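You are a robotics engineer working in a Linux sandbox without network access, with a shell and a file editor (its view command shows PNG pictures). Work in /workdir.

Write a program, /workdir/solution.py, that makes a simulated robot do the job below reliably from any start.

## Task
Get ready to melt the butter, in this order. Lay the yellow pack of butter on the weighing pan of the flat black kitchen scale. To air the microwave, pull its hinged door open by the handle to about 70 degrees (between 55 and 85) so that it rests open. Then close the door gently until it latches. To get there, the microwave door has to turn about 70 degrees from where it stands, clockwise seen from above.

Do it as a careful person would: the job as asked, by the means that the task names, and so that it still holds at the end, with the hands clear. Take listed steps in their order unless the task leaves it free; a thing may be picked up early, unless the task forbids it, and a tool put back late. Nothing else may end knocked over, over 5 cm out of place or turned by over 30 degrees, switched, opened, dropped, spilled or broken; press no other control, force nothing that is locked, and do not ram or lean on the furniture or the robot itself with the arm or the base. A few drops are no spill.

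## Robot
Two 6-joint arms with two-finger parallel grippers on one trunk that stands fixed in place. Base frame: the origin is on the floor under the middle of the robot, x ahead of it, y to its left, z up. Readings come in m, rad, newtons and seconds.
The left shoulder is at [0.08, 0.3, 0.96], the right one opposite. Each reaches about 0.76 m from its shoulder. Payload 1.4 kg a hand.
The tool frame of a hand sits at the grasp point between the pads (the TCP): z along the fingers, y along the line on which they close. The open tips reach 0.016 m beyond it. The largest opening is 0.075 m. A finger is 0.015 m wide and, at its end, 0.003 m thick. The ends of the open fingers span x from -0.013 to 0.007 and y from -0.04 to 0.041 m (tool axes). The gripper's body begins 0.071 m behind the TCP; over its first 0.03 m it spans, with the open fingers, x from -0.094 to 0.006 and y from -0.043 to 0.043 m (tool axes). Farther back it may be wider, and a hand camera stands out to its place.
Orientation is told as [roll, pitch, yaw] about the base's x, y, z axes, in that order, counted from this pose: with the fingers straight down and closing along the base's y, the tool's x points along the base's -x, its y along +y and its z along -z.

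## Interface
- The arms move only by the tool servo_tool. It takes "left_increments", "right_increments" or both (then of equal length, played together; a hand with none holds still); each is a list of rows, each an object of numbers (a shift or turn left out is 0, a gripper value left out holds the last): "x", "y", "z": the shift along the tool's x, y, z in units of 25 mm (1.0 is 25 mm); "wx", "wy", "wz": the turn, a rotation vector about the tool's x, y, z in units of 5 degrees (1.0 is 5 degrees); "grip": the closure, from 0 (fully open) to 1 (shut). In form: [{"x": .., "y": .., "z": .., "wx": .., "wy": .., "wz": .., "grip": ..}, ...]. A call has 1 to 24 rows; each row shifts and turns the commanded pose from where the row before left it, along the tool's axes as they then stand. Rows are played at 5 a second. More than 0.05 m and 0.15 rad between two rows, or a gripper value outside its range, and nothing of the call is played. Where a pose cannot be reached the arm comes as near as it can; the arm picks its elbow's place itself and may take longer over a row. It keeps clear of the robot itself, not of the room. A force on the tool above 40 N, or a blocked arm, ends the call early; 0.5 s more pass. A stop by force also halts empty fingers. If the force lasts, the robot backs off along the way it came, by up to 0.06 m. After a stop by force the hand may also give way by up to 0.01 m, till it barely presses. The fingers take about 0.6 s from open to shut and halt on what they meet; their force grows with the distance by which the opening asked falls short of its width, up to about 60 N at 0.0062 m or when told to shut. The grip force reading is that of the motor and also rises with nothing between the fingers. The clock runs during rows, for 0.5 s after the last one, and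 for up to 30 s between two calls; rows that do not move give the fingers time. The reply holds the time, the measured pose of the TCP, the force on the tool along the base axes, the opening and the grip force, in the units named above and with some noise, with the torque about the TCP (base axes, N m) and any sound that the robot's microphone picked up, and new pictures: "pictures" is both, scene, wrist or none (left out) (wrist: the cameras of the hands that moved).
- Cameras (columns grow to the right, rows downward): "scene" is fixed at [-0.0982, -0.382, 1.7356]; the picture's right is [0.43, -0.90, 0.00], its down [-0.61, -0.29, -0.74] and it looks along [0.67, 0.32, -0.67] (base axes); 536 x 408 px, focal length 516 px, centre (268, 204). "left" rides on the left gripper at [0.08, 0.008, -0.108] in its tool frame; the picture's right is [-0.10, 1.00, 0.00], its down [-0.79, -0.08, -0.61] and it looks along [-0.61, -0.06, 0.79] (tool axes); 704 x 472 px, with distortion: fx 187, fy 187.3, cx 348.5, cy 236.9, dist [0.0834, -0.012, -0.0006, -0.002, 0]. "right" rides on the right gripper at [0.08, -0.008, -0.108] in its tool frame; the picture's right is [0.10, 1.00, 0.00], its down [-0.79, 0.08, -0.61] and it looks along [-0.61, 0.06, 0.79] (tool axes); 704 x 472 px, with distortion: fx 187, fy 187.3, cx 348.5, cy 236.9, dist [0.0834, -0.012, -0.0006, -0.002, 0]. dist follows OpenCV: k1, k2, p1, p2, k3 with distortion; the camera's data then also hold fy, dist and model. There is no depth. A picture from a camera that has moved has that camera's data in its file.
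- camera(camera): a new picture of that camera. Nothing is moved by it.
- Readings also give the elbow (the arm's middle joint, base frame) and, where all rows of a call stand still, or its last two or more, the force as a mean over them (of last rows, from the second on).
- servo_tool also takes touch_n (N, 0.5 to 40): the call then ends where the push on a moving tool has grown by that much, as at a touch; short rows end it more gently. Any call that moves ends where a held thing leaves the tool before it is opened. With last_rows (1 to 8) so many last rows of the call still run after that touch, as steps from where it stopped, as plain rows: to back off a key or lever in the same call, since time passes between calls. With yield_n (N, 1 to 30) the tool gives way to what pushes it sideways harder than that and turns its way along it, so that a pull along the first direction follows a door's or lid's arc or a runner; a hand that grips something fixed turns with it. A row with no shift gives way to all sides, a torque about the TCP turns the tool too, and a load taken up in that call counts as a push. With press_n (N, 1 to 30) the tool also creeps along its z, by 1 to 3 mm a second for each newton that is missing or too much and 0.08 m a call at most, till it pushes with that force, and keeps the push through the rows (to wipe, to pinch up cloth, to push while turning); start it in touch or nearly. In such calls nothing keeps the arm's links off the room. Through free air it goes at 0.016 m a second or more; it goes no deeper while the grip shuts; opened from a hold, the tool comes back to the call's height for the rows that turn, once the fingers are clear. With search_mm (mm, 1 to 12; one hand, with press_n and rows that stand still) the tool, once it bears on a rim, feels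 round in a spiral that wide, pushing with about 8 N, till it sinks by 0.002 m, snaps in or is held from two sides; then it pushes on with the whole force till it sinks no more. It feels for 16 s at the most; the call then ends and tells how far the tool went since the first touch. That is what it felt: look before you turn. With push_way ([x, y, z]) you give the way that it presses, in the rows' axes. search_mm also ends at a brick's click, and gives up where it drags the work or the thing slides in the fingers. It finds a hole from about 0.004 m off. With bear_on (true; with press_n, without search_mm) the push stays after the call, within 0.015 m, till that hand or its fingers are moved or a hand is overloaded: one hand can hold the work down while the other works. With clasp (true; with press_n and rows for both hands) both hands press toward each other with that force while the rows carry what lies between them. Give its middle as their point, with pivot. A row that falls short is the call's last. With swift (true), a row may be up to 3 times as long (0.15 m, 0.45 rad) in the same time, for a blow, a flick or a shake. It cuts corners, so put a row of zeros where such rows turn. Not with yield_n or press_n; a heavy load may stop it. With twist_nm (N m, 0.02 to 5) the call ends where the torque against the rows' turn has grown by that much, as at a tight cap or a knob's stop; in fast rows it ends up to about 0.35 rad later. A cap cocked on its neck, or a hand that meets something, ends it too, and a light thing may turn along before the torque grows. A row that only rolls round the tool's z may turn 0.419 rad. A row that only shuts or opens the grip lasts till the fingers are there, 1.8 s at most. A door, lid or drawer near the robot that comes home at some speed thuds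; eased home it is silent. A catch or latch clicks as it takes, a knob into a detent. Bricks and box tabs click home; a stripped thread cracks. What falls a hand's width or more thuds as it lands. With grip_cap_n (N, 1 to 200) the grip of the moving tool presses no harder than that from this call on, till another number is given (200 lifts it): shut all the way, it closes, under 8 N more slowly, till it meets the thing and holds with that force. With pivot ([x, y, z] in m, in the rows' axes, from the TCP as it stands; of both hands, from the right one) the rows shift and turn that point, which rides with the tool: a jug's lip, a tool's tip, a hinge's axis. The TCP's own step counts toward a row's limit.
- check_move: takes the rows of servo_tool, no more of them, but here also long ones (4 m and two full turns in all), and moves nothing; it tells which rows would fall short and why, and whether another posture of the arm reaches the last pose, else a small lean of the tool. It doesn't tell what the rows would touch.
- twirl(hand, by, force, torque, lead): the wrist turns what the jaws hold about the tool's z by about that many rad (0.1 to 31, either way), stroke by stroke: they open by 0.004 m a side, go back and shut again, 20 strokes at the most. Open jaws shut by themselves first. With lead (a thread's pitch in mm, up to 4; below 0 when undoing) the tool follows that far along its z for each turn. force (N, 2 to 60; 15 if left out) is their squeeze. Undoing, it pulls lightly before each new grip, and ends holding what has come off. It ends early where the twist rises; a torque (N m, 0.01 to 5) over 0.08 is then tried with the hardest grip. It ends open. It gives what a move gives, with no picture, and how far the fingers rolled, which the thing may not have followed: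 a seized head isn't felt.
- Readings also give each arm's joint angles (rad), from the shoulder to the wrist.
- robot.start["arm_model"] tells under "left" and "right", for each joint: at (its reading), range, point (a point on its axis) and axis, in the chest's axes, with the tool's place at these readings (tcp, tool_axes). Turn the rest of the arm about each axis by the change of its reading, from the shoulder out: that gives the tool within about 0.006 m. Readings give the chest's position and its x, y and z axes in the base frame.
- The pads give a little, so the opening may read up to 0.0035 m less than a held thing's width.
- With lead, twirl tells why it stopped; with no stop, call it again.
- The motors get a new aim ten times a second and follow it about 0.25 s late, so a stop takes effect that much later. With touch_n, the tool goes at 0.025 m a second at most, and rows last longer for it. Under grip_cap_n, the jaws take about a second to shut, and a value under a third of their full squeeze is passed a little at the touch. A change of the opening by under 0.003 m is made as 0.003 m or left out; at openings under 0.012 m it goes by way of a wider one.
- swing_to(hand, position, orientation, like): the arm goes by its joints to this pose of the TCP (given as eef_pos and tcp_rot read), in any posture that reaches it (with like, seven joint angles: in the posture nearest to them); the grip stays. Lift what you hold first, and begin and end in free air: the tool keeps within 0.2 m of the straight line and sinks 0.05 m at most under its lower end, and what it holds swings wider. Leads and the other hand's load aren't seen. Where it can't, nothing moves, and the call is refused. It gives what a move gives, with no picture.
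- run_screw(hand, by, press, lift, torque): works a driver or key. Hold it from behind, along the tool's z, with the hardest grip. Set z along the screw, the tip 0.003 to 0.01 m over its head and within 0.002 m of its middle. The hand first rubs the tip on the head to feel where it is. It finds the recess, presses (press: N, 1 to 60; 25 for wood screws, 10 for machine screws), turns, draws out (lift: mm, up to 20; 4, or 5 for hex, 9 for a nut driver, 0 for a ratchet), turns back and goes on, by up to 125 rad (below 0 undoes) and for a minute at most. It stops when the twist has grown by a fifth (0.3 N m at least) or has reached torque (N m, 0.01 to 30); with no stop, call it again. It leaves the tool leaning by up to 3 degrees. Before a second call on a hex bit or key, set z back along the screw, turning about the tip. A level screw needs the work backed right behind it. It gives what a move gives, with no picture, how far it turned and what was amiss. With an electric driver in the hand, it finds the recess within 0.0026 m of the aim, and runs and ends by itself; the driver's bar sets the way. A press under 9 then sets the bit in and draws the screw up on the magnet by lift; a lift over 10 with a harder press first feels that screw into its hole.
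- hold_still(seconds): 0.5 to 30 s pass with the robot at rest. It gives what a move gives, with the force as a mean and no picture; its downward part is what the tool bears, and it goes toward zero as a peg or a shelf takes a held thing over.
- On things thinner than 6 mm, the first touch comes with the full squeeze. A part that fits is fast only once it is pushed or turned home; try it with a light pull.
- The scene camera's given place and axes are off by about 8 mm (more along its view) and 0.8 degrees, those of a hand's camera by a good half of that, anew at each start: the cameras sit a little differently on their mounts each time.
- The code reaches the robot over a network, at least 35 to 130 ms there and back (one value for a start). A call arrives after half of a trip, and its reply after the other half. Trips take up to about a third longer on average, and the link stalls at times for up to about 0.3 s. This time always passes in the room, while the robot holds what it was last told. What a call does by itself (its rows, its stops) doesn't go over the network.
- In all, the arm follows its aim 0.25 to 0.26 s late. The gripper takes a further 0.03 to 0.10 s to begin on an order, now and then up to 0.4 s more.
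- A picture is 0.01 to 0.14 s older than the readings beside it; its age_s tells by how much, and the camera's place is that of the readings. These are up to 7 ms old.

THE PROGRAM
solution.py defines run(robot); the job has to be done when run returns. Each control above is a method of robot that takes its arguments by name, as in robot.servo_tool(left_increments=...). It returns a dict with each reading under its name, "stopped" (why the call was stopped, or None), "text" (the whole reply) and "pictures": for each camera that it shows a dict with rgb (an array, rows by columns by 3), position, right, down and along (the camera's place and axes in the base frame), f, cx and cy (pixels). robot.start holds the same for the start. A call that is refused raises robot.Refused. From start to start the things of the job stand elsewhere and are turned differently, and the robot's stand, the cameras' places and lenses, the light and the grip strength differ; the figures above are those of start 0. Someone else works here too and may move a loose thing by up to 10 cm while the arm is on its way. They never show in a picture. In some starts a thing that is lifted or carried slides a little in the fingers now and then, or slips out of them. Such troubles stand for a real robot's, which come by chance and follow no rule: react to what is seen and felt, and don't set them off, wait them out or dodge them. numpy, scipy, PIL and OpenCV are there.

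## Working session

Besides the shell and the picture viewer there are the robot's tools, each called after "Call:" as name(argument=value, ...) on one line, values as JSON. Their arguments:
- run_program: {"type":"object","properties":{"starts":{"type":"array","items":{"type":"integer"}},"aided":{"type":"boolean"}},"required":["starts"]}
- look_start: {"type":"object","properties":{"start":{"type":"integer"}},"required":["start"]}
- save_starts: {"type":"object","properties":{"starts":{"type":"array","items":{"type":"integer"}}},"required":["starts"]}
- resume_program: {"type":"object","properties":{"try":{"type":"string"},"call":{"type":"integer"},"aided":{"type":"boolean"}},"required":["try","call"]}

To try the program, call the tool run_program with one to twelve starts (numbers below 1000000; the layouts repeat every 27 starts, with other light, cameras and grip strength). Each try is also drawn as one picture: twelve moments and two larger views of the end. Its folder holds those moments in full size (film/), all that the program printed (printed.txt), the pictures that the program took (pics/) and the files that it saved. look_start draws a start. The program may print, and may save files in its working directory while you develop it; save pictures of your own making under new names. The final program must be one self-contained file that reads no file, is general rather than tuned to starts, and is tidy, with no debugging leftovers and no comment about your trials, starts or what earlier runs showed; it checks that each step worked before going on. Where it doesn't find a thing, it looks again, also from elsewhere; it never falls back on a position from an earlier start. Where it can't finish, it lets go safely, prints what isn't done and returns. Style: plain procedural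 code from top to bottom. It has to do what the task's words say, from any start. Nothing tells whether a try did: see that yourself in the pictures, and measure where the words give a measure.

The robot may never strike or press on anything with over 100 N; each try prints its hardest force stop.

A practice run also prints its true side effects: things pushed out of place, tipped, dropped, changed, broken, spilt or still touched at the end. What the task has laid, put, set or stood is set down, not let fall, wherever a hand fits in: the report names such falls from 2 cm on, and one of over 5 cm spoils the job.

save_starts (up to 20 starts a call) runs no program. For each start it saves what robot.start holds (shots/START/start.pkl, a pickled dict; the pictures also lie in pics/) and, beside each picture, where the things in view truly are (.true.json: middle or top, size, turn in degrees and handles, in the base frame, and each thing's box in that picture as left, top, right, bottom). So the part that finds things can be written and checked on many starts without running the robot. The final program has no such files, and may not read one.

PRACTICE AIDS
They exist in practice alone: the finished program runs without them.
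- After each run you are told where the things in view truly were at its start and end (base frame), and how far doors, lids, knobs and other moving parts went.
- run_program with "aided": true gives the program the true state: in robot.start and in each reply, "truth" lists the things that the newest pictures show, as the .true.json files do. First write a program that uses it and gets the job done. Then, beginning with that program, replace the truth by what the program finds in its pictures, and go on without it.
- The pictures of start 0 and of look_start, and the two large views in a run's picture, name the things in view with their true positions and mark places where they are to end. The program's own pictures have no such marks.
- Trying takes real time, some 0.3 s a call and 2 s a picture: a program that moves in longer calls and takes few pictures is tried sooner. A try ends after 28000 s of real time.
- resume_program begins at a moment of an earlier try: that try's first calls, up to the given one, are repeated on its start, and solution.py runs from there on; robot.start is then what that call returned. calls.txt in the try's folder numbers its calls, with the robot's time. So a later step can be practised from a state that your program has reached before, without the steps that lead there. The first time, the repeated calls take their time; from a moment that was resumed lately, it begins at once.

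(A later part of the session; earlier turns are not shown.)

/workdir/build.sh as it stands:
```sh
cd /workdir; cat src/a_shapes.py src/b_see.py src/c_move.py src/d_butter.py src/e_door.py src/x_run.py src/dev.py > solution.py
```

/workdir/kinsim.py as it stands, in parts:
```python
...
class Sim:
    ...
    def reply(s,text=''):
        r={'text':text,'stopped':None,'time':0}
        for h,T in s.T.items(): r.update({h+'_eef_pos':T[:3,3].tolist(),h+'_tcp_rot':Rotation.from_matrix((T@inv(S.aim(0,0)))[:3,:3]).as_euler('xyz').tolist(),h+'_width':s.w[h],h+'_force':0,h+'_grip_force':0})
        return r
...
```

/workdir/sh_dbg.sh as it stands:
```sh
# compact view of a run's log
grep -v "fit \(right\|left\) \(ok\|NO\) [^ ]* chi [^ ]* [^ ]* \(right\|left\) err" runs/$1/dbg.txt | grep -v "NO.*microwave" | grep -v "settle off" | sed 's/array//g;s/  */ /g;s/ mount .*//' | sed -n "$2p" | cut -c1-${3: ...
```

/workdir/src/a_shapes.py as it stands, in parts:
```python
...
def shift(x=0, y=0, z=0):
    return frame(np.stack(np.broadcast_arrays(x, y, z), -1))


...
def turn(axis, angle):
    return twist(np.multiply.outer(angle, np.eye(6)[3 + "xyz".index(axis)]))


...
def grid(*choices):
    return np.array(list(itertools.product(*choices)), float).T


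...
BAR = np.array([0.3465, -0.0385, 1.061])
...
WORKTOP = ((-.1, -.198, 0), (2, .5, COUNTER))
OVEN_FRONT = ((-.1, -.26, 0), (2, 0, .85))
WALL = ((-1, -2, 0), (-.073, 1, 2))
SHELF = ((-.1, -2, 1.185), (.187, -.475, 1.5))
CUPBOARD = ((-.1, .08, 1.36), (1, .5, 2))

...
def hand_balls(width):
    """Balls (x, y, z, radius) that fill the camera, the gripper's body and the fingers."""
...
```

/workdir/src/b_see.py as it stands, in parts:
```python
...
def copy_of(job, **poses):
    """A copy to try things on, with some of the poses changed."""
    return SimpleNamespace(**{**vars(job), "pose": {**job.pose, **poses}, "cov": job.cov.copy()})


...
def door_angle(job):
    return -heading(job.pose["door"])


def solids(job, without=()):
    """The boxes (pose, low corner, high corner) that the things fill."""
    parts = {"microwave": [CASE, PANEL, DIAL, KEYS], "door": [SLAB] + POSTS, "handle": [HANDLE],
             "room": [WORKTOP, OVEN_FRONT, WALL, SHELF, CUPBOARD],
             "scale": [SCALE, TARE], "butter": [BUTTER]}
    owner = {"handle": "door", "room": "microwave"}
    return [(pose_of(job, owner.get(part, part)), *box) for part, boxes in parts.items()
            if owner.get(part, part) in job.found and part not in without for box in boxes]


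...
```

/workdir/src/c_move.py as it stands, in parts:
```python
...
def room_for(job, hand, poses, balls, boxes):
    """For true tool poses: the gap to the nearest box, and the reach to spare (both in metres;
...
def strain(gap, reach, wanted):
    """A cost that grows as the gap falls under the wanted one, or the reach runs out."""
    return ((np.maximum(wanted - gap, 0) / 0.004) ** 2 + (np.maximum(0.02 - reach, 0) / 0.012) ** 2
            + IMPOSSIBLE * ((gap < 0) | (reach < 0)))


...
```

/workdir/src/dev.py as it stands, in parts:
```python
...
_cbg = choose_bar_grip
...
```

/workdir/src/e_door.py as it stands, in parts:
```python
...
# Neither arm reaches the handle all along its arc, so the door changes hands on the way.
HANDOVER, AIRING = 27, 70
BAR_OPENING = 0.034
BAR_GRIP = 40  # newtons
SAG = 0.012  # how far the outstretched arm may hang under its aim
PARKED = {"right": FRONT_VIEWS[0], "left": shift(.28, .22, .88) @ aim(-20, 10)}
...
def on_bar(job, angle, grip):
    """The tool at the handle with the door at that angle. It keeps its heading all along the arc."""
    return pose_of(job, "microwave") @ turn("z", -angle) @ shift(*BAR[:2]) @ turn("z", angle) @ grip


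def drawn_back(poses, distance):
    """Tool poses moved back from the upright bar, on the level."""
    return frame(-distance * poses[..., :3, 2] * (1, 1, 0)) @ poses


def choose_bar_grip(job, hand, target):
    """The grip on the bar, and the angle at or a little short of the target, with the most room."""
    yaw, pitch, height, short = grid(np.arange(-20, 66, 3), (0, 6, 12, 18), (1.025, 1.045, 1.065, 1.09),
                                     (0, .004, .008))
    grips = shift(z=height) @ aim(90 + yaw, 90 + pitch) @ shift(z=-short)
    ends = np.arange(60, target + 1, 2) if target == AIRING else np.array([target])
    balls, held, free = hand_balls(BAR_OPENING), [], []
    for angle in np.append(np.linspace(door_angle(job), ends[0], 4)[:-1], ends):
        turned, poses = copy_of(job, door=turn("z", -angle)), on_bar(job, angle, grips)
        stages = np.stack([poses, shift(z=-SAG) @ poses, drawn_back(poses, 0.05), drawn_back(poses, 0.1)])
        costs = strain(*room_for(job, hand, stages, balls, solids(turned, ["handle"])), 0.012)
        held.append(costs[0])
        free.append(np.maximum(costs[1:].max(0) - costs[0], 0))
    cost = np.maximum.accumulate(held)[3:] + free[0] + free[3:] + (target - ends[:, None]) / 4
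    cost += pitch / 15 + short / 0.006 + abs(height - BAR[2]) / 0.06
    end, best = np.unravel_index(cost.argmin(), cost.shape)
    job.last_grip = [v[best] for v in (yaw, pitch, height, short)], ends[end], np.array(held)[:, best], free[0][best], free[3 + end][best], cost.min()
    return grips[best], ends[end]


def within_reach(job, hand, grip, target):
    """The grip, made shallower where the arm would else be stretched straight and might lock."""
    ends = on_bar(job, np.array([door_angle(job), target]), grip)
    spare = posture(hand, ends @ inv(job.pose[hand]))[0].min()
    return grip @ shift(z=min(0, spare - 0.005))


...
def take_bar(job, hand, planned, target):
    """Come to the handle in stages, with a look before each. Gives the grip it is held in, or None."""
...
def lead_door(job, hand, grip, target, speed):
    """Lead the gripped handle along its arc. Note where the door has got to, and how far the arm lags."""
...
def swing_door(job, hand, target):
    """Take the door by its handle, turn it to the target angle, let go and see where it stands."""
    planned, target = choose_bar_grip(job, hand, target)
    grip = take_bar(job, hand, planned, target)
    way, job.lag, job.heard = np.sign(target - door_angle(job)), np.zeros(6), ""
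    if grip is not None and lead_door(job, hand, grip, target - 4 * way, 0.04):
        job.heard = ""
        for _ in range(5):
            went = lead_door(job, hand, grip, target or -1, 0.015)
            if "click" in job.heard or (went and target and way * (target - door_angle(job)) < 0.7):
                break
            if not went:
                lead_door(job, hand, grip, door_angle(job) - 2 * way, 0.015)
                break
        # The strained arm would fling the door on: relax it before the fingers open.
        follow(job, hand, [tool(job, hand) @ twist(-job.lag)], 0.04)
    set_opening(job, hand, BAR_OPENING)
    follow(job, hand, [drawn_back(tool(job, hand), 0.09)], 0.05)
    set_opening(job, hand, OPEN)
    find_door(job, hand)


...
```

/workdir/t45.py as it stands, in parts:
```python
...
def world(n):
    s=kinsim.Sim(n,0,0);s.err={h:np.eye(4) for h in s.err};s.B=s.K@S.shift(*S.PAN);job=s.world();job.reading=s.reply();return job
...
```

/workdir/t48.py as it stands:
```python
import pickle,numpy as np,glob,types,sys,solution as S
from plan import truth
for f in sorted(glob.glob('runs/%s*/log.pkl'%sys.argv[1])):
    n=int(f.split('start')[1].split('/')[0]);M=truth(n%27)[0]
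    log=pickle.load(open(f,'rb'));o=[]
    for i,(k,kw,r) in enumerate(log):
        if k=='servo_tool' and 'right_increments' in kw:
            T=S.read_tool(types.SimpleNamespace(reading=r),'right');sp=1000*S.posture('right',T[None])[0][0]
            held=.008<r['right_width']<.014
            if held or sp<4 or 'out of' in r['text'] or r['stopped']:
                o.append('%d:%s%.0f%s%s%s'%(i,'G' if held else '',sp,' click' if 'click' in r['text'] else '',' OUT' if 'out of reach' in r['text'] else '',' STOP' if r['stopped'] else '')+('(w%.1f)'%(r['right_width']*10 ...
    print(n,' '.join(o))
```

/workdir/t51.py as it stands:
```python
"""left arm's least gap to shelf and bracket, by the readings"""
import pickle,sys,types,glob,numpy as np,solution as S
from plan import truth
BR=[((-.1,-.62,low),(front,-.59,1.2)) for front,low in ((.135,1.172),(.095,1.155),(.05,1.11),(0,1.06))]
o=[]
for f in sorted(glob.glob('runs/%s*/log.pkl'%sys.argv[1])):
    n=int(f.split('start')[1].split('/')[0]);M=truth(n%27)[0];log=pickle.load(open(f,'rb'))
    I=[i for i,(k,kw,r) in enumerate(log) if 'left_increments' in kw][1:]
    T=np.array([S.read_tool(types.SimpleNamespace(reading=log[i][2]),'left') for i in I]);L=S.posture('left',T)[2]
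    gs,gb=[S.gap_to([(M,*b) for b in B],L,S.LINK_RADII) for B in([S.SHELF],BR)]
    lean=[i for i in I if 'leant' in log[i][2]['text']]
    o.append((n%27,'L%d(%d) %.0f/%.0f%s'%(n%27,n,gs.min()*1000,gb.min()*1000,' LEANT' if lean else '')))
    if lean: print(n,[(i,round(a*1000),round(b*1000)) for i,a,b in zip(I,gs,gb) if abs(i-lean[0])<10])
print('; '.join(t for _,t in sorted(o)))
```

```bash
cd /workdir && python3 - <<'E'
p='src/a_shapes.py';s=open(p).read()
s=s.replace('''CUPBOARD =''','''BRACKET = [((-.1, -.62, low), (front, -.59, 1.2))
           for front, low in ((.135, 1.172), (.095, 1.155), (.05, 1.11), (0, 1.06))]
CUPBOARD =''');open(p,'w').write(s)
p='src/b_see.py';s=open(p).read()
s=s.replace('[WORKTOP, OVEN_FRONT, WALL, SHELF, CUPBOARD],','[WORKTOP, OVEN_FRONT, WALL, SHELF, CUPBOARD] + BRACKET,');open(p,'w').write(s)
p='src/e_door.py';s=open(p).read()
old=s[s.index('    balls, held, free = hand_balls'):s.index('    end, best = np.unravel')]
new='''    angles = np.append(np.linspace(door_angle(job), ends[0], 4)[:-1], ends)

    def cost_at(angle, stages):
        poses = np.stack([shift(z=up) @ drawn_back(on_bar(job, angle, grips), back) for back, up in stages])
        boxes = solids(copy_of(job, door=turn("z", -angle)), ["handle"])
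        return strain(*room_for(job, hand, poses, hand_balls(BAR_OPENING), boxes), 0.012).max(0)

    held = np.array([cost_at(angle, [(0, 0)]) for angle in angles])
    free = np.array([cost_at(angle, grid((0, .05, .1), (-SWAY, SWAY)).T) for angle in (angles[0], *ends)])
    cost = np.maximum.accumulate(held)[3:] + (free[0] + free[1:]) / 2 + (target - ends[:, None]) / 4
    cost += pitch / 15 + short / 0.006 + abs(height - BAR[2]) / 0.06
'''
s=s.replace(old,new)
s=s.replace("np.array(held)[:, best], free[0][best], free[3 + end][best]","held[:, best], free[0][best], free[1 + end][best]")
s=s.replace("SAG = 0.012  # how far the outstretched arm may hang under its aim","SWAY = 0.012  # how far the free hand may get above or below its aim")
s=s.replace("ends = on_bar(job, np.array([door_angle(job), target]), grip)","ends = on_bar(job, np.array([door_angle(job), target or PAST_SHUT]), grip)")
s=s.replace("lead_door(job, hand, grip, target or -1, 0.015)","lead_door(job, hand, grip, target or PAST_SHUT, 0.015)")
s=s.replace("HANDOVER, AIRING = 27, 70\n","HANDOVER, AIRING = 27, 70\nPAST_SHUT = -1  # an aim that eases the door into its latch\n")
open(p,'w').write(s)
E
sh build.sh; cat > t52.py <<'E'
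"""bar grips chosen in the distinct microwave placings"""
import sys,time,numpy as np,solution as S,kinsim
seen=set()
for n in range(27):
    s=kinsim.Sim(n,int(sys.argv[1])*100+n,0);key=tuple(s.M[:2,3].round(2))
    if key in seen: continue
    seen.add(key);s.B=s.K@S.shift(*S.PAN);o=[];t=time.time()
    for hand,a,b in(('right',0,27),('left',27,70),('left',None,27),('right',27,0)):
        s.th=a if a is not None else e;job=s.world();job.reading=s.reply();g,e=S._cbg(job,hand,b);L=job.last_grip
        P=np.stack([S.drawn_back(S.on_bar(job,x,g),k) for x in (max(s.th,e),) for k in (0,.05,.1)]);j=S.copy_of(job,door=S.turn('z',-max(s.th,e)))
        gap=S.room_for(job,hand,P,S.hand_balls(.034),[(s.M,*x) for x in [S.SHELF]+S.BRACKET])[0].min()
        o.append('%s %d/%d/%.3f/%d>%d c%.1f'%(hand[0],*L[0][:3],L[0][3]*1000,e,L[-1])+(' sh%.0f'%(gap*1000) if hand=='left' else ''))
    print(n,' | '.join(o),'%.0fs'%(time.time()-t),flush=True)
E
OMP_NUM_THREADS=1 python3 t52.py 1
```

```text
0 r 13/0/1.065/0>27 c0.1 | l 13/6/1.025/0>66 c2.1 sh12 | l 13/6/1.025/0>27 c1.1 sh12 | r 13/0/1.065/0>0 c0.1 21s
1 r 13/0/1.065/0>27 c0.1 | l 19/0/1.025/0>62 c3.0 sh12 | l 19/0/1.025/0>27 c1.0 sh12 | r 13/0/1.065/0>0 c0.1 22s
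3 r 43/0/1.065/0>27 c0.1 | l 10/6/1.025/0>70 c1.2 sh22 | l 10/6/1.025/0>27 c1.2 sh22 | r 43/0/1.065/0>0 c0.1 22s
7 r 10/0/1.065/0>27 c0.1 | l 13/12/1.045/0>66 c2.4 sh11 | l 13/12/1.045/0>27 c1.4 sh11 | r 10/0/1.065/0>0 c0.1 24s
8 r 4/0/1.065/0>27 c0.1 | l 19/12/1.045/0>60 c3.6 sh13 | l 19/12/1.045/0>27 c1.1 sh13 | r 4/0/1.065/0>0 c0.1 25s
11 r 52/12/1.065/8>27 c3.5 | l 13/6/1.025/0>68 c1.8 sh31 | l 13/6/1.025/0>27 c1.3 sh31 | r 52/12/1.065/8>0 c3.5 20s
12 r 10/0/1.065/0>27 c0.1 | l 10/12/1.045/0>70 c1.2 sh11 | l 10/12/1.045/0>27 c1.2 sh11 | r 10/0/1.065/0>0 c0.1 27s
16 r 16/0/1.065/0>27 c0.1 | l 10/12/1.045/0>70 c1.5 sh9 | l 10/12/1.045/0>27 c1.5 sh9 | r 16/0/1.065/0>0 c0.1 21s
```

```bash
cd /workdir && export OMP_NUM_THREADS=1; (python3 kinsim.py 3 0 0 1 3 7 8 11 12 > /tmp/k1.txt 2>&1 & python3 kinsim.py 3 0 16 18 20 26 9 13 22 > /tmp/k2.txt 2>&1; wait); cat /tmp/k1.txt /tmp/k2.txt | sed 's/calls.*travelr/tr/;s/take_br.*swing_r/sr/;s/travell/tl/;s/swing_l/sl/'
```

```text
0 Done th 66 tr 30/25 sr 11/25 tl 15/97 sl 10/99 33s
1 Done th 62 tr 39/21 sr 11/21 tl -20/60 sl 6/64 32s
3 Done th 70 tr 39/20 sr 6/36 tl 16/64 sl 11/64 26s
7 Done th 66 tr 43/25 sr 14/25 tl 13/83 sl 10/50 32s
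8 Done th 62 tr 41/23 sr 14/23 tl 8/70 sl 10/48 28s
11 Done th 68 tr 22/42 sr 7/10 tl 28/83 sl 12/23 24s
12 Done th 70 tr 50/23 sr 11/24 tl 5/60 sl 9/56 30s
16 Done th 70 tr 44/49 sr 11/24 tl 4/71 sl 11/44 31s
18 Done th 62 tr 40/21 sr 12/21 tl -18/38 sl 10/60 31s
20 Done th 62 tr 53/28 sr 11/28 tl -12/59 sl 10/87 28s
26 Done th 62 tr 45/28 sr 11/28 tl -16/39 sl 10/73 29s
9 Done th 62 tr 44/23 sr 12/23 tl 7/91 sl 6/46 29s
13 Done th 62 tr 41/24 sr 12/24 tl 9/91 sl 7/87 30s
22 Done th 68 tr 22/55 sr 7/8 tl 20/75 sl 12/21 25s
```

```bash
cd /workdir && python3 - <<'E'
p='src/e_door.py';s=open(p).read()
old=s[s.index('    grip = take_bar(job, hand, planned, target)\n    way'):s.index('        for _ in range(5):\n            went')]
new='''    way = 1 if target > max(0, door_angle(job)) else -1
    job.lag, job.heard = np.zeros(6), ""
    grip = take_bar(job, hand, planned, target)
    if grip is not None and lead_door(job, hand, grip, target - 4 * way, 0.04):
'''
s=s.replace(old,new);open(p,'w').write(s)
E
sh build.sh; sed -n '/^def choose_bar_grip/,/^def air_microwave/p' src/e_door.py | grep -v job.last_ | sed -n '1,22p;58,82p'; OMP_NUM_THREADS=1 python3 kinsim.py 4 0 8 | cut -c1-150
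```

```text
def choose_bar_grip(job, hand, target):
    """The grip on the bar, and the angle at or a little short of the target, with the most room."""
    yaw, pitch, height, short = grid(np.arange(-20, 66, 3), (0, 6, 12, 18), (1.025, 1.045, 1.065, 1.09),
                                     (0, .004, .008))
    grips = shift(z=height) @ aim(90 + yaw, 90 + pitch) @ shift(z=-short)
    ends = np.arange(60, target + 1, 2) if target == AIRING else np.array([target])
    angles = np.append(np.linspace(door_angle(job), ends[0], 4)[:-1], ends)

    def cost_at(angle, stages):
        poses = np.stack([shift(z=up) @ drawn_back(on_bar(job, angle, grips), back) for back, up in stages])
        boxes = solids(copy_of(job, door=turn("z", -angle)), ["handle"])
        return strain(*room_for(job, hand, poses, hand_balls(BAR_OPENING), boxes), 0.012).max(0)

    held = np.array([cost_at(angle, [(0, 0)]) for angle in angles])
    free = np.array([cost_at(angle, grid((0, .05, .1), (-SWAY, SWAY)).T) for angle in (angles[0], *ends)])
    cost = np.maximum.accumulate(held)[3:] + (free[0] + free[1:]) / 2 + (target - ends[:, None]) / 4
    cost += pitch / 15 + short / 0.006 + abs(height - BAR[2]) / 0.06
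    end, best = np.unravel_index(cost.argmin(), cost.shape)
    return grips[best], ends[end]


def within_reach(job, hand, grip, target):

def swing_door(job, hand, target):
    """Take the door by its handle, turn it to the target angle, let go and see where it stands."""
    planned, target = choose_bar_grip(job, hand, target)
    way = 1 if target > max(0, door_angle(job)) else -1
    job.lag, job.heard = np.zeros(6), ""
    grip = take_bar(job, hand, planned, target)
    if grip is not None and lead_door(job, hand, grip, target - 4 * way, 0.04):
        for _ in range(5):
            went = lead_door(job, hand, grip, target or PAST_SHUT, 0.015)
            if "click" in job.heard or (went and target and way * (target - door_angle(job)) < 0.7):
                break
            if not went:
                lead_door(job, hand, grip, door_angle(job) - 2 * way, 0.015)
                break
        # The strained arm would fling the door on: relax it before the fingers open.
        follow(job, hand, [tool(job, hand) @ twist(-job.lag)], 0.04)
    set_opening(job, hand, BAR_OPENING)
    follow(job, hand, [drawn_back(tool(job, hand), 0.09)], 0.05)
    set_opening(job, hand, OPEN)
    find_door(job, hand)


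def air_microwave(job):
8 Done th 62 calls 66 find_mr 40/21 travelr 40/24 take_br 13/26 carry 14/32 set_bur 11/36 swing_r 14/24 travell 8/63 swing_l 5/53 31s
```

Call:
run_program(starts=[109,116,120,124,157,111,115,134], aided=true)

```text
start 109: the program ran to its end; ended at 459 s after 137 calls; force stops 0; side effects: none; picture: runs/018_start109/film.png
truly, at the start (base frame, m): butter pack middle [0.495, -0.352, 0.93], turned -58.0 degrees; kitchen scale pan top [0.465, -0.519, 0.928], turned -135.0 degrees; microwave door middle [0.786, -0.184, 1.061], turned to 0.0 degrees (shut 0.0, open 100.0); kitchen scale tare button middle [0.353, -0.484, 0.929], slid to -0.0 (shut 0.0, open 0.002); kitchen scale middle [0.453, -0.506, 0.919], turned -135.0 degrees; oven mode dial middle [0.71, 0.053, 0.816], turned to 0.0 degrees (shut 0.0, open 270.0); oven temperature dial middle [0.47, -0.187, 0.816], turned to -0.0 degrees (shut 0.0, open 260.0); oven door middle [0.611, -0.088, 0.53], turned to -0.0 degrees (shut 0.0, open 88.0); microwave start button middle [0.586, -0.361, 0.959], slid to -0.0 (shut 0.0, open 0.002); microwave time dial middle [0.595, -0.339, 1.067], turned to -0.0 degrees (shut 0.0, open 330.0)
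truly, at the end (base frame, m): butter pack middle [0.46, -0.519, 0.948], turned -59.0 degrees; kitchen scale pan top [0.465, -0.519, 0.928], turned -135.0 degrees; microwave door middle [0.786, -0.184, 1.061], turned to -0.0 degrees (shut 0.0, open 100.0); microwave time dial middle [0.595, -0.339, 1.067], turned to -0.0 degrees (shut 0.0, open 330.0); kitchen scale tare button middle [0.353, -0.484, 0.929], slid to -0.0 (shut 0.0, open 0.002); microwave start button middle [0.586, -0.361, 0.959], slid to -0.0 (shut 0.0, open 0.002); kitchen scale middle [0.453, -0.506, 0.919], turned -135.0 degrees; microwave stop button middle [0.617, -0.33, 0.959], slid to -0.0 (shut 0.0, open 0.002); oven temperature dial middle [0.47, -0.187, 0.816], turned to -0.0 degrees (shut 0.0, open 260.0)
truly, parts that move: microwave door turns from 0 (shut) to 100 (open) degrees: 0 at the start, 0 to 62.3 on the way, -0 at the end; kitchen scale tare button slides from 0 (shut) to 2 (open) mm: -0 at the start, -0 to -0 on the way, -0 at the end; oven mode dial turns from 0 (shut) to 270 (open) degrees: 0 at the start, 0 to 0 on the way, 0 at the end; oven temperature dial turns from 0 (shut) to 260 (open) degrees: -0 at the start, -0 to -0 on the way, -0 at the end; oven door turns from 0 (shut) to 88 (open) degrees: -0 at the start, -0 to -0 on the way, -0 at the end; microwave start button slides from 0 (shut) to 2 (open) mm: -0 at the start, -0 to -0 on the way, -0 at the end; microwave time dial turns from 0 (shut) to 330 (open) degrees: -0 at the start, -0 to -0 on the way, -0 at the end; microwave stop button slides from 0 (shut) to 2 (open) mm: -0 at the start, -0 to -0 on the way, -0 at the end
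Done: the butter is on the scale, and the microwave is aired and latched.

start 116: the program ran to its end; ended at 249 s after 104 calls; force stops 0; side effects: none; picture: runs/018_start116/film.png
truly, at the start (base frame, m): butter pack middle [0.629, -0.158, 0.93], turned 36.0 degrees; kitchen scale pan top [0.554, -0.501, 0.928], turned -135.0 degrees; microwave door middle [0.822, -0.219, 1.061], turned to 0.0 degrees (shut 0.0, open 100.0); kitchen scale tare button middle [0.441, -0.467, 0.929], slid to -0.0 (shut 0.0, open 0.002); oven temperature dial middle [0.505, -0.222, 0.816], turned to -0.0 degrees (shut 0.0, open 260.0); kitchen scale middle [0.541, -0.489, 0.919], turned -135.0 degrees; microwave start button middle [0.622, -0.396, 0.959], slid to -0.0 (shut 0.0, open 0.002); microwave stop button middle [0.653, -0.365, 0.959], slid to -0.0 (shut 0.0, open 0.002); microwave time dial middle [0.631, -0.374, 1.067], turned to -0.0 degrees (shut 0.0, open 330.0)
truly, at the end (base frame, m): butter pack middle [0.554, -0.504, 0.948], turned 15.0 degrees; kitchen scale pan top [0.554, -0.501, 0.928], turned -135.0 degrees; microwave door middle [0.822, -0.219, 1.061], turned to -0.0 degrees (shut 0.0, open 100.0); kitchen scale tare button middle [0.441, -0.467, 0.929], slid to -0.0 (shut 0.0, open 0.002); microwave time dial middle [0.631, -0.374, 1.067], turned to -0.0 degrees (shut 0.0, open 330.0); microwave start button middle [0.622, -0.396, 0.959], slid to -0.0 (shut 0.0, open 0.002); kitchen scale middle [0.541, -0.489, 0.919], turned -135.0 degrees; microwave stop button middle [0.653, -0.365, 0.959], slid to -0.0 (shut 0.0, open 0.002); oven temperature dial middle [0.505, -0.222, 0.816], turned to -0.0 degrees (shut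 0.0, open 260.0)
truly, parts that move: microwave door turns from 0 (shut) to 100 (open) degrees: 0 at the start, 0 to 60.6 on the way, -0 at the end; kitchen scale tare button slides from 0 (shut) to 2 (open) mm: -0 at the start, -0 to -0 on the way, -0 at the end; oven temperature dial turns from 0 (shut) to 260 (open) degrees: -0 at the start, -0 to -0 on the way, -0 at the end; microwave start button slides from 0 (shut) to 2 (open) mm: -0 at the start, -0 to -0 on the way, -0 at the end; microwave stop button slides from 0 (shut) to 2 (open) mm: -0 at the start, -0 to -0 on the way, -0 at the end; microwave time dial turns from 0 (shut) to 330 (open) degrees: -0 at the start, -0 to -0 on the way, -0 at the end; oven mode dial turns from 0 (shut) to 270 (open) degrees: 0 at the start, 0 to 0 on the way, 0 at the end; microwave turntable turns from 0 (shut) to 90 (open) degrees: 0 at the start, 0 to 0 on the way, 0 at the end
Done: the butter is on the scale, and the microwave is aired and latched.

start 120: the program ran to its end; ended at 244 s after 104 calls; force stops 0; side effects: none; picture: runs/018_start120/film.png
truly, at the start (base frame, m): butter pack middle [0.617, -0.132, 0.93], turned 6.0 degrees; kitchen scale pan top [0.54, -0.445, 0.928], turned -135.0 degrees; microwave door middle [0.857, -0.113, 1.061], turned to 0.0 degrees (shut 0.0, open 100.0); kitchen scale tare button middle [0.427, -0.41, 0.929], slid to -0.0 (shut 0.0, open 0.002); oven temperature dial middle [0.541, -0.116, 0.816], turned to -0.0 degrees (shut 0.0, open 260.0); kitchen scale middle [0.527, -0.432, 0.919], turned -135.0 degrees; microwave stop button middle [0.688, -0.259, 0.959], slid to -0.0 (shut 0.0, open 0.002); microwave time dial middle [0.666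, -0.268, 1.067], turned to -0.0 degrees (shut 0.0, open 330.0); oven mode dial middle [0.781, 0.124, 0.816], turned to 0.0 degrees (shut 0.0, open 270.0); salt shaker middle [0.326, 0.531, 1.254], turned -45.0 degrees; pepper mill middle [0.386, 0.485, 1.3], turned -45.0 degrees; white vinegar bottle middle [0.46, 0.439, 1.326], turned -45.0 degrees; bag of flour middle [0.556, 0.386, 1.304], turned -41.0 degrees
truly, at the end (base frame, m): butter pack middle [0.542, -0.45, 0.948], turned 0.0 degrees; kitchen scale pan top [0.54, -0.445, 0.928], turned -135.0 degrees; microwave door middle [0.857, -0.113, 1.061], turned to 0.0 degrees (shut 0.0, open 100.0); kitchen scale tare button middle [0.427, -0.41, 0.929], slid to -0.0 (shut 0.0, open 0.002); kitchen scale middle [0.527, -0.432, 0.919], turned -135.0 degrees; microwave time dial middle [0.666, -0.268, 1.067], turned to -0.0 degrees (shut 0.0, open 330.0); microwave start button middle [0.657, -0.29, 0.959], slid to -0.0 (shut 0.0, open 0.002); microwave stop button middle [0.688, -0.259, 0.959], slid to -0.0 (shut 0.0, open 0.002); oven temperature dial middle [0.541, -0.116, 0.816], turned to -0.0 degrees (shut 0.0, open 260.0)
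truly, parts that move: microwave door turns from 0 (shut) to 100 (open) degrees: 0 at the start, 0 to 68.5 on the way, 0 at the end; kitchen scale tare button slides from 0 (shut) to 2 (open) mm: -0 at the start, -0 to -0 on the way, -0 at the end; oven temperature dial turns from 0 (shut) to 260 (open) degrees: -0 at the start, -0 to -0 on the way, -0 at the end; microwave stop button slides from 0 (shut) to 2 (open) mm: -0 at the start, -0 to -0 on the way, -0 at the end; microwave time dial turns from 0 (shut) to 330 (open) degrees: -0 at the start, -0 to -0 on the way, -0 at the end; oven mode dial turns from 0 (shut) to 270 (open) degrees: 0 at the start, 0 to 0 on the way, 0 at the end; microwave start button slides from 0 (shut) to 2 (open) mm: -0 at the start, -0 to -0 on the way, -0 at the end; microwave turntable turns from 0 (shut) to 90 (open) degrees: 0 at the start, 0 to 0 on the way, 0 at the end
Done: the butter is on the scale, and the microwave is aired and latched.

start 124: the program ran to its end; ended at 251 s after 112 calls; force stops 0; side effects: none; picture: runs/018_start124/film.png
truly, at the start (base frame, m): butter pack middle [0.626, -0.257, 0.93], turned -17.0 degrees; kitchen scale pan top [0.648, -0.507, 0.928], turned -135.0 degrees; microwave door middle [0.893, -0.148, 1.061], turned to 0.0 degrees (shut 0.0, open 100.0); kitchen scale tare button middle [0.536, -0.472, 0.929], slid to -0.0 (shut 0.0, open 0.002); oven temperature dial middle [0.576, -0.152, 0.816], turned to -0.0 degrees (shut 0.0, open 260.0); kitchen scale middle [0.636, -0.494, 0.919], turned -135.0 degrees; microwave start button middle [0.692, -0.325, 0.959], slid to -0.0 (shut 0.0, open 0.002); microwave stop button middle [0.724, -0.294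, 0.959], slid to -0.0 (shut 0.0, open 0.002); microwave time dial middle [0.702, -0.303, 1.067], turned to -0.0 degrees (shut 0.0, open 330.0)
truly, at the end (base frame, m): butter pack middle [0.658, -0.506, 0.948], turned -14.0 degrees; kitchen scale pan top [0.648, -0.507, 0.928], turned -135.0 degrees; microwave door middle [0.893, -0.148, 1.061], turned to 0.0 degrees (shut 0.0, open 100.0); kitchen scale tare button middle [0.536, -0.472, 0.929], slid to -0.0 (shut 0.0, open 0.002); microwave time dial middle [0.702, -0.303, 1.067], turned to -0.0 degrees (shut 0.0, open 330.0); microwave start button middle [0.692, -0.325, 0.959], slid to -0.0 (shut 0.0, open 0.002); kitchen scale middle [0.636, -0.494, 0.919], turned -135.0 degrees; microwave stop button middle [0.724, -0.294, 0.959], slid to -0.0 (shut 0.0, open 0.002); oven temperature dial middle [0.576, -0.152, 0.816], turned to -0.0 degrees (shut 0.0, open 260.0)
truly, parts that move: microwave door turns from 0 (shut) to 100 (open) degrees: 0 at the start, 0 to 67.8 on the way, 0 at the end; kitchen scale tare button slides from 0 (shut) to 2 (open) mm: -0 at the start, -0 to -0 on the way, -0 at the end; oven temperature dial turns from 0 (shut) to 260 (open) degrees: -0 at the start, -0 to -0 on the way, -0 at the end; microwave start button slides from 0 (shut) to 2 (open) mm: -0 at the start, -0 to -0 on the way, -0 at the end; microwave stop button slides from 0 (shut) to 2 (open) mm: -0 at the start, -0 to -0 on the way, -0 at the end; microwave time dial turns from 0 (shut) to 330 (open) degrees: -0 at the start, -0 to -0 on the way, -0 at the end; microwave turntable turns from 0 (shut) to 90 (open) degrees: 0 at the start, 0 to 0 on the way, 0 at the end; oven mode dial turns from 0 (shut) to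 270 (open) degrees: 0 at the start, 0 to 0 on the way, 0 at the end
Done: the butter is on the scale, and the microwave is aired and latched.

start 157: the program ran to its end; ended at 239 s after 105 calls; force stops 0; side effects: none; picture: runs/018_start157/film.png
truly, at the start (base frame, m): butter pack middle [0.568, -0.231, 0.93], turned -161.0 degrees; kitchen scale pan top [0.694, -0.412, 0.928], turned -135.0 degrees; microwave door middle [0.963, -0.078, 1.061], turned to 0.0 degrees (shut 0.0, open 100.0); kitchen scale tare button middle [0.582, -0.377, 0.929], slid to -0.0 (shut 0.0, open 0.002); kitchen scale middle [0.682, -0.399, 0.919], turned -135.0 degrees; oven temperature dial middle [0.647, -0.081, 0.816], turned to -0.0 degrees (shut 0.0, open 260.0)
truly, at the end (base frame, m): butter pack middle [0.7, -0.413, 0.948], turned -177.0 degrees; kitchen scale pan top [0.694, -0.412, 0.928], turned -135.0 degrees; microwave door middle [0.963, -0.078, 1.061], turned to -0.0 degrees (shut 0.0, open 100.0); kitchen scale tare button middle [0.582, -0.377, 0.929], slid to -0.0 (shut 0.0, open 0.002); kitchen scale middle [0.682, -0.399, 0.919], turned -135.0 degrees; microwave time dial middle [0.772, -0.233, 1.067], turned to -0.0 degrees (shut 0.0, open 330.0); microwave start button middle [0.763, -0.255, 0.959], slid to -0.0 (shut 0.0, open 0.002)
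truly, parts that move: microwave door turns from 0 (shut) to 100 (open) degrees: 0 at the start, 0 to 69.7 on the way, -0 at the end; kitchen scale tare button slides from 0 (shut) to 2 (open) mm: -0 at the start, -0 to -0 on the way, -0 at the end; oven temperature dial turns from 0 (shut) to 260 (open) degrees: -0 at the start, -0 to -0 on the way, -0 at the end; microwave time dial turns from 0 (shut) to 330 (open) degrees: -0 at the start, -0 to -0 on the way, -0 at the end; microwave start button slides from 0 (shut) to 2 (open) mm: -0 at the start, -0 to -0 on the way, -0 at the end; microwave stop button slides from 0 (shut) to 2 (open) mm: -0 at the start, -0 to -0 on the way, -0 at the end; microwave turntable turns from 0 (shut) to 90 (open) degrees: 0 at the start, 0 to 0 on the way, 0 at the end; oven mode dial turns from 0 (shut) to 270 (open) degrees: 0 at the start, 0 to 0 on the way, 0 at the end
Done: the butter is on the scale, and the microwave is aired and latched.

start 111: the program ran to its end; ended at 294 s after 122 calls; force stops 0; side effects: none; picture: runs/018_start111/film.png
truly, at the start (base frame, m): butter pack middle [0.731, -0.132, 0.93], turned -176.0 degrees; kitchen scale pan top [0.642, -0.43, 0.928], turned -135.0 degrees; microwave door middle [0.893, -0.078, 1.061], turned to 0.0 degrees (shut 0.0, open 100.0); kitchen scale tare button middle [0.53, -0.395, 0.929], slid to -0.0 (shut 0.0, open 0.002); oven temperature dial middle [0.576, -0.081, 0.816], turned to -0.0 degrees (shut 0.0, open 260.0); kitchen scale middle [0.629, -0.417, 0.919], turned -135.0 degrees; microwave start button middle [0.692, -0.255, 0.959], slid to -0.0 (shut 0.0, open 0.002); microwave stop button middle [0.724, -0.224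, 0.959], slid to -0.0 (shut 0.0, open 0.002); microwave time dial middle [0.702, -0.233, 1.067], turned to -0.0 degrees (shut 0.0, open 330.0); oven mode dial middle [0.816, 0.159, 0.816], turned to 0.0 degrees (shut 0.0, open 270.0)
truly, at the end (base frame, m): butter pack middle [0.649, -0.434, 0.948], turned -178.0 degrees; kitchen scale pan top [0.642, -0.43, 0.928], turned -135.0 degrees; microwave door middle [0.893, -0.078, 1.061], turned to -0.0 degrees (shut 0.0, open 100.0); kitchen scale tare button middle [0.53, -0.395, 0.929], slid to -0.0 (shut 0.0, open 0.002); kitchen scale middle [0.629, -0.417, 0.919], turned -135.0 degrees; microwave time dial middle [0.702, -0.233, 1.067], turned to -0.0 degrees (shut 0.0, open 330.0); microwave start button middle [0.692, -0.255, 0.959], slid to -0.0 (shut 0.0, open 0.002); microwave stop button middle [0.724, -0.224, 0.959], slid to -0.0 (shut 0.0, open 0.002); oven temperature dial middle [0.576, -0.081, 0.816], turned to -0.0 degrees (shut 0.0, open 260.0)
truly, parts that move: microwave door turns from 0 (shut) to 100 (open) degrees: 0 at the start, 0 to 69.7 on the way, -0 at the end; kitchen scale tare button slides from 0 (shut) to 2 (open) mm: -0 at the start, -0 to -0 on the way, -0 at the end; oven temperature dial turns from 0 (shut) to 260 (open) degrees: -0 at the start, -0 to -0 on the way, -0 at the end; microwave start button slides from 0 (shut) to 2 (open) mm: -0 at the start, -0 to -0 on the way, -0 at the end; microwave stop button slides from 0 (shut) to 2 (open) mm: -0 at the start, -0 to -0 on the way, -0 at the end; microwave time dial turns from 0 (shut) to 330 (open) degrees: -0 at the start, -0 to -0 on the way, -0 at the end; oven mode dial turns from 0 (shut) to 270 (open) degrees: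 0 at the start, 0 to 0 on the way, 0 at the end; microwave turntable turns from 0 (shut) to 90 (open) degrees: 0 at the start, 0 to 0 on the way, 0 at the end
Done: the butter is on the scale, and the microwave is aired and latched.

start 115: the program ran to its end; ended at 245 s after 106 calls; force stops 0; side effects: none; picture: runs/018_start115/film.png
truly, at the start (base frame, m): butter pack middle [0.504, -0.309, 0.93], turned -42.0 degrees; kitchen scale pan top [0.527, -0.528, 0.928], turned -135.0 degrees; microwave door middle [0.857, -0.184, 1.061], turned to 0.0 degrees (shut 0.0, open 100.0); kitchen scale tare button middle [0.414, -0.494, 0.929], slid to -0.0 (shut 0.0, open 0.002); oven temperature dial middle [0.541, -0.187, 0.816], turned to -0.0 degrees (shut 0.0, open 260.0); kitchen scale middle [0.514, -0.515, 0.919], turned -135.0 degrees; microwave start button middle [0.657, -0.361, 0.959], slid to -0.0 (shut 0.0, open 0.002); microwave stop button middle [0.688, -0.33, 0.959], slid to -0.0 (shut 0.0, open 0.002); microwave time dial middle [0.666, -0.339, 1.067], turned to -0.0 degrees (shut 0.0, open 330.0)
truly, at the end (base frame, m): butter pack middle [0.529, -0.532, 0.948], turned -45.0 degrees; kitchen scale pan top [0.527, -0.528, 0.928], turned -135.0 degrees; microwave door middle [0.857, -0.184, 1.061], turned to -0.0 degrees (shut 0.0, open 100.0); kitchen scale tare button middle [0.414, -0.494, 0.929], slid to -0.0 (shut 0.0, open 0.002); kitchen scale middle [0.514, -0.515, 0.919], turned -135.0 degrees; microwave time dial middle [0.666, -0.339, 1.067], turned to -0.0 degrees (shut 0.0, open 330.0); microwave start button middle [0.657, -0.361, 0.959], slid to -0.0 (shut 0.0, open 0.002); microwave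 stop button middle [0.688, -0.33, 0.959], slid to -0.0 (shut 0.0, open 0.002); oven temperature dial middle [0.541, -0.187, 0.816], turned to -0.0 degrees (shut 0.0, open 260.0)
truly, parts that move: microwave door turns from 0 (shut) to 100 (open) degrees: 0 at the start, 0 to 65.8 on the way, -0 at the end; kitchen scale tare button slides from 0 (shut) to 2 (open) mm: -0 at the start, -0 to -0 on the way, -0 at the end; oven temperature dial turns from 0 (shut) to 260 (open) degrees: -0 at the start, -0 to -0 on the way, -0 at the end; microwave start button slides from 0 (shut) to 2 (open) mm: -0 at the start, -0 to -0 on the way, -0 at the end; microwave stop button slides from 0 (shut) to 2 (open) mm: -0 at the start, -0 to -0 on the way, -0 at the end; microwave time dial turns from 0 (shut) to 330 (open) degrees: -0 at the start, -0 to -0 on the way, -0 at the end; microwave turntable turns from 0 (shut) to 90 (open) degrees: 0 at the start, 0 to 0 on the way, 0 at the end; oven mode dial turns from 0 (shut) to 270 (open) degrees: 0 at the start, 0 to 0 on the way, 0 at the end
Done: the butter is on the scale, and the microwave is aired and latched.

start 134: the program ran to its end; ended at 425 s after 129 calls; force stops 0; side effects: none; picture: runs/018_start134/film.png
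truly, at the start (base frame, m): butter pack middle [0.553, -0.239, 0.93], turned -172.0 degrees; kitchen scale pan top [0.52, -0.464, 0.928], turned -135.0 degrees; microwave door middle [0.786, -0.184, 1.061], turned to 0.0 degrees (shut 0.0, open 100.0); oven temperature dial middle [0.47, -0.187, 0.816], turned to -0.0 degrees (shut 0.0, open 260.0); kitchen scale tare button middle [0.408, -0.429, 0.929], slid to -0.0 (shut 0.0, open 0.002); oven mode dial middle [0.71, 0.053, 0.816], turned to 0.0 degrees (shut 0.0, open 270.0); kitchen scale middle [0.508, -0.451, 0.919], turned -135.0 degrees; microwave start button middle [0.586, -0.361, 0.959], slid to -0.0 (shut 0.0, open 0.002); microwave stop button middle [0.617, -0.33, 0.959], slid to -0.0 (shut 0.0, open 0.002); microwave time dial middle [0.595, -0.339, 1.067], turned to -0.0 degrees (shut 0.0, open 330.0); oven door middle [0.611, -0.088, 0.53], turned to -0.0 degrees (shut 0.0, open 88.0)
truly, at the end (base frame, m): butter pack middle [0.519, -0.468, 0.948], turned -165.0 degrees; kitchen scale pan top [0.52, -0.464, 0.928], turned -135.0 degrees; microwave door middle [0.786, -0.184, 1.061], turned to -0.0 degrees (shut 0.0, open 100.0); kitchen scale tare button middle [0.408, -0.429, 0.929], slid to -0.0 (shut 0.0, open 0.002); microwave time dial middle [0.595, -0.339, 1.067], turned to -0.0 degrees (shut 0.0, open 330.0); kitchen scale middle [0.508, -0.451, 0.919], turned -135.0 degrees; microwave start button middle [0.586, -0.361, 0.959], slid to -0.0 (shut 0.0, open 0.002); microwave stop button middle [0.617, -0.33, 0.959], slid to -0.0 (shut 0.0, open 0.002); oven temperature dial middle [0.47, -0.187, 0.816], turned to -0.0 degrees (shut 0.0, open 260.0); pepper mill middle [0.315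, 0.414, 1.3], turned -45.0 degrees
truly, parts that move: microwave door turns from 0 (shut) to 100 (open) degrees: 0 at the start, 0 to 63 on the way, -0 at the end; oven temperature dial turns from 0 (shut) to 260 (open) degrees: -0 at the start, -0 to -0 on the way, -0 at the end; kitchen scale tare button slides from 0 (shut) to 2 (open) mm: -0 at the start, -0 to -0 on the way, -0 at the end; oven mode dial turns from 0 (shut) to 270 (open) degrees: 0 at the start, 0 to 0 on the way, 0 at the end; microwave start button slides from 0 (shut) to 2 (open) mm: -0 at the start, -0 to -0 on the way, -0 at the end; microwave stop button slides from 0 (shut) to 2 (open) mm: -0 at the start, -0 to -0 on the way, -0 at the end; microwave time dial turns from 0 (shut) to 330 (open) degrees: -0 at the start, -0 to -0 on the way, -0 at the end; oven door turns from 0 (shut) to 88 (open) degrees: -0 at the start, -0 to -0 on the way, -0 at the end
Done: the butter is on the scale, and the microwave is aired and latched.
```

```bash
cd /workdir && python3 t51.py 018; python3 t48.py 018_start157; for r in 109 134; do echo == $r; sh sh_dbg.sh 018_start$r '1,400' 200 | sed -n '/bar grip left/,$p' | grep -v "settled True" | sed 's/microwave \[.*\] -13[0-9.]* //;s/ F \[.*\] w/ w/' | grep "grip\|fit\|stopped\|leant\|False" | cut -c1-120 | uniq -w 8 | head -40; done
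```

```text
109 [(48, -17, 21), (49, -17, 20), (50, -16, 22), (51, -17, 21), (52, -16, 21), (55, -16, 21)]
134 [(46, -14, 25), (47, -14, 25), (48, -17, 23), (49, -17, 23), (50, -17, 23), (53, -17, 23)]
L1(109) -17/20 LEANT; L3(111) 28/18; L7(115) 5/21; L8(116) 19/69; L12(120) 14/26; L16(124) 22/29; L22(157) 27/19; L26(134) -17/23 LEANT
157 37:4 38:G4 39:G28 40:G23 41:G22 42:G22 95:G25 96:G16 97:G5 click 98:G4
== 109
 bar grip left ([19.0, 0.0, 1.025, 0.0], 62, ([ 0. , 0.0077, 0. , 0.0145, 0.1728, 3.0293, 111.5057, 125.6949, 145.6468])
 #48 t116.0 left 24rows [0.4843 0.1737 0.774 ] w 0.0749 0.1 stopped in row 3 (left hand): the arm was blocked; the comma
 #53 fit scene ok 164/196 chi 7 1.8s door 25.9 
 #56 fit scene ok 160/196 chi 0 1.1s door 25.9 
 bar grip left ([19.0, 0.0, 1.025, 0.0], 62, ([ 0. , 0.0077, 0. , 0.0145, 0.1728, 2.4781, 110.4403, 124.1412, 143.634 ])
 #58 t191.2 left 18rows [0.452 0.1727 0.748 ] w 0.0745 0.0 stopped in row 4 (left hand): the arm was blocked; the comman
 #63 fit scene ok 161/196 chi 0 1.1s door 25.9 
 #66 fit scene ok 162/196 chi 0 0.8s door 25.9 
 bar grip left ([19.0, 0.0, 1.025, 0.0], 62, ([ 0. , 0.0077, 0. , 0.0145, 0.1728, 2.4075, 110.2984, 123.9305, 143.3573])
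 #68 t258.3 left 18rows [0.4378 0.1627 0.7478] w 0.0745 0.0 stopped in row 3 (left hand): the arm was blocked; the comma
 #73 fit scene ok 163/196 chi 0 0.7s door 25.9 
 #76 fit scene ok 164/195 chi 0 1.0s door 25.9 
 bar grip left ([19.0, 0.0, 1.025, 0.0], 62, ([ 0. , 0.0077, 0. , 0.0145, 0.1728, 2.3824, 110.2477, 123.8546, 143.2571])
 #80 fit left ok 189/213 chi 1 1.1s door 25.7 left err [-0.4 -1.3 -2.7] [ 1.2 -0.4 2. ]
 #84 fit left ok 176/187 chi 1 1.2s door 25.7 left err [ 0.7 -2.1 -3.3] [ 1.5 -0.3 2. ]
 #95 fit left ok 130/153 chi 1 0.8s door 62.3 left err [-2.3 -2.8 -5.4] [ 1.7 -0.4 1.7]
 #97 fit left ok 128/153 chi 1 1.0s door 62.3 left err [-2.3 -3. -5.5] [ 1.7 -0.4 1.7]
 bar grip left ([19.0, 0.0, 1.025, 0.0], 27, ([0.2093, 0. , 0.0077, 0. ]), 0.25000000000003864, 0.25000000000002476, 1.0
 #100 fit left ok 129/155 chi 0 0.8s door 62.3 left err [-2.9 -3.3 -5.5] [ 1.7 -0.4 1.7]
 #104 fit left ok 116/129 chi 1 1.1s door 62.1 left err [-2.3 -1.7 -6.3] [ 1.5 -0.4 1.7]
 #115 fit left ok 180/202 chi 1 0.7s door 27.7 left err [ 0.5 -0.5 -2.9] [ 1.4 -0.3 2. ]
 bar grip right ([19.0, 0.0, 1.065, 0.0], 0, ([0., 0., 0., 0.]), 0.0, 0.0, 0.06666666666666674)
 #119 fit right ok 193/212 chi 0 1.0s door 27.6 right err [6.5 1.5 8. ] [-2.3 -0.3 2.4]
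 #122 fit right ok 171/184 chi 1 1.3s door 27.6 right err [7.1 3.4 6.5] [-2.4 0. 2.5]
 #134 fit right ok 151/153 chi 1 0.6s door -0.0 right err [8.7 1.9 6.7] [-2.3 0.9 3. ]
 #137 fit right ok 94/95 chi 6 0.6s door 0.1 right err [ 8.5 -1.4 3.3] [-2.6 1.1 4.1]
== 134
 bar grip left ([19.0, 0.0, 1.025, 0.0], 62, ([ 0. , 0.0078, 0. , 0.0145, 0.1728, 1.4971, 8.3421, 120.908 , 139.1786]), 
 #46 t120.2 left 23rows [0.4809 0.1516 0.7688] w 0.075 0.1 stopped in row 5 (left hand): the arm was blocked; the comman
 #48 t122.8 left 2rows [0.4727 0.1592 0.7631] w 0.0339 0.0 the left forearm leant on something, up to 7 N
 #49 t124.7 left 3rows [0.4719 0.1592 0.7626] w 0.075 0.1 the left forearm leant on something, up to 7 N
 #51 fit scene ok 98/118 chi 1 0.7s door 27.3 
 #54 fit scene ok 97/118 chi 0 0.7s door 27.3 
 bar grip left ([19.0, 0.0, 1.025, 0.0], 62, ([ 0. , 0.0078, 0. , 0.0145, 0.1728, 2.0323, 109.531 , 122.7381, 141.6296])
 #56 t193.0 left 15rows [0.45 0.1539 0.7497] w 0.075 0.1 stopped in row 4 (left hand): the arm was blocked; the commande
 #58 t195.4 left 2rows [0.4393 0.1629 0.7435] w 0.0342 0.1 the left forearm leant on something, up to 5 N
 #61 fit scene ok 97/118 chi 0 0.7s door 27.3 
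 #64 fit scene ok 97/118 chi 0 1.1s door 27.3 
 bar grip left ([19.0, 0.0, 1.025, 0.0], 62, ([ 0. , 0.0078, 0. , 0.0145, 0.1728, 2.1587, 109.799 , 123.1458, 142.1735])
 #66 t270.3 left 18rows [ 0.4751 -0.0636 1.0342] w 0.0744 0.0 the left forearm leant on something, up to 13 N
 #70 fit left ok 214/229 chi 1 1.1s door 27.1 left err [-0.5 -4. 1.8] [-0.3 -0.7 1.4]
 #72 fit left ok 216/231 chi 0 1.1s door 27.1 left err [-0.5 -4.2 2. ] [-0.3 -0.7 1.4]
 bar grip left ([19.0, 0.0, 1.025, 0.0], 62, ([ 0. , 0.0078, 0. , 0.0145, 0.2371, 4.5182, 114.4104, 130.1279, 151.6367])
 #76 fit left ok 186/207 chi 0 0.8s door 27.1 left err [-0.3 -4.9 1.4] [-0.1 -0.7 1.4]
 #79 fit left ok 175/189 chi 0 0.8s door 27.1 left err [ 0.1 -5. 1.6] [-0. -0.6 1.3]
 #90 fit left ok 132/154 chi 1 1.3s door 63.0 left err [-2.7 -4.7 1.8] [ 0.1 -0.6 0.9]
 #92 fit left ok 133/154 chi 0 1.0s door 63.0 left err [-2.7 -4.7 1.7] [ 0.1 -0.6 0.9]
 bar grip left ([22.0, 0.0, 1.025, 0.004], 27, ([0.3919, 0. , 0. , 0. ]), 0.3919004271439181, 0.24344542423517418, 1.976
 #94 fit left ok 128/139 chi 1 1.0s door 62.9 left err [-2.7 -3.4 1.8] [-0.1 -0.6 0.9]
 #98 fit left ok 111/127 chi 0 0.7s door 63.0 left err [-3. -2.8 1.4] [-0.1 -0.6 0.9]
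 #109 fit left ok 173/196 chi 1 1.0s door 27.7 left err [-0. -2.9 1.8] [-0.2 -0.6 1.4]
 bar grip right ([16.0, 0.0, 1.065, 0.0], 0, ([0., 0., 0., 0.]), 0.0, 0.0, 0.06666666666666674)
 #113 fit right ok 188/212 chi 0 0.8s door 27.6 right err [-0.7 -5.6 0.8] [ 0.1 -1. -0.7]
 #117 fit right ok 167/180 chi 1 1.0s door 27.5 right err [-1. -4.3 -0.8] [-0. -0.9 -0.9]
 #127 fit right ok 145/149 chi 1 0.7s door -0.1 right err [-1.7 -5.5 1.1] [ 0. -1. -0.8]
 #129 fit right ok 100/102 chi 1 0.6s door -0.0 right err [-2.2 -3.6 0.1] [ 0.2 -0.8 -1.1]
```

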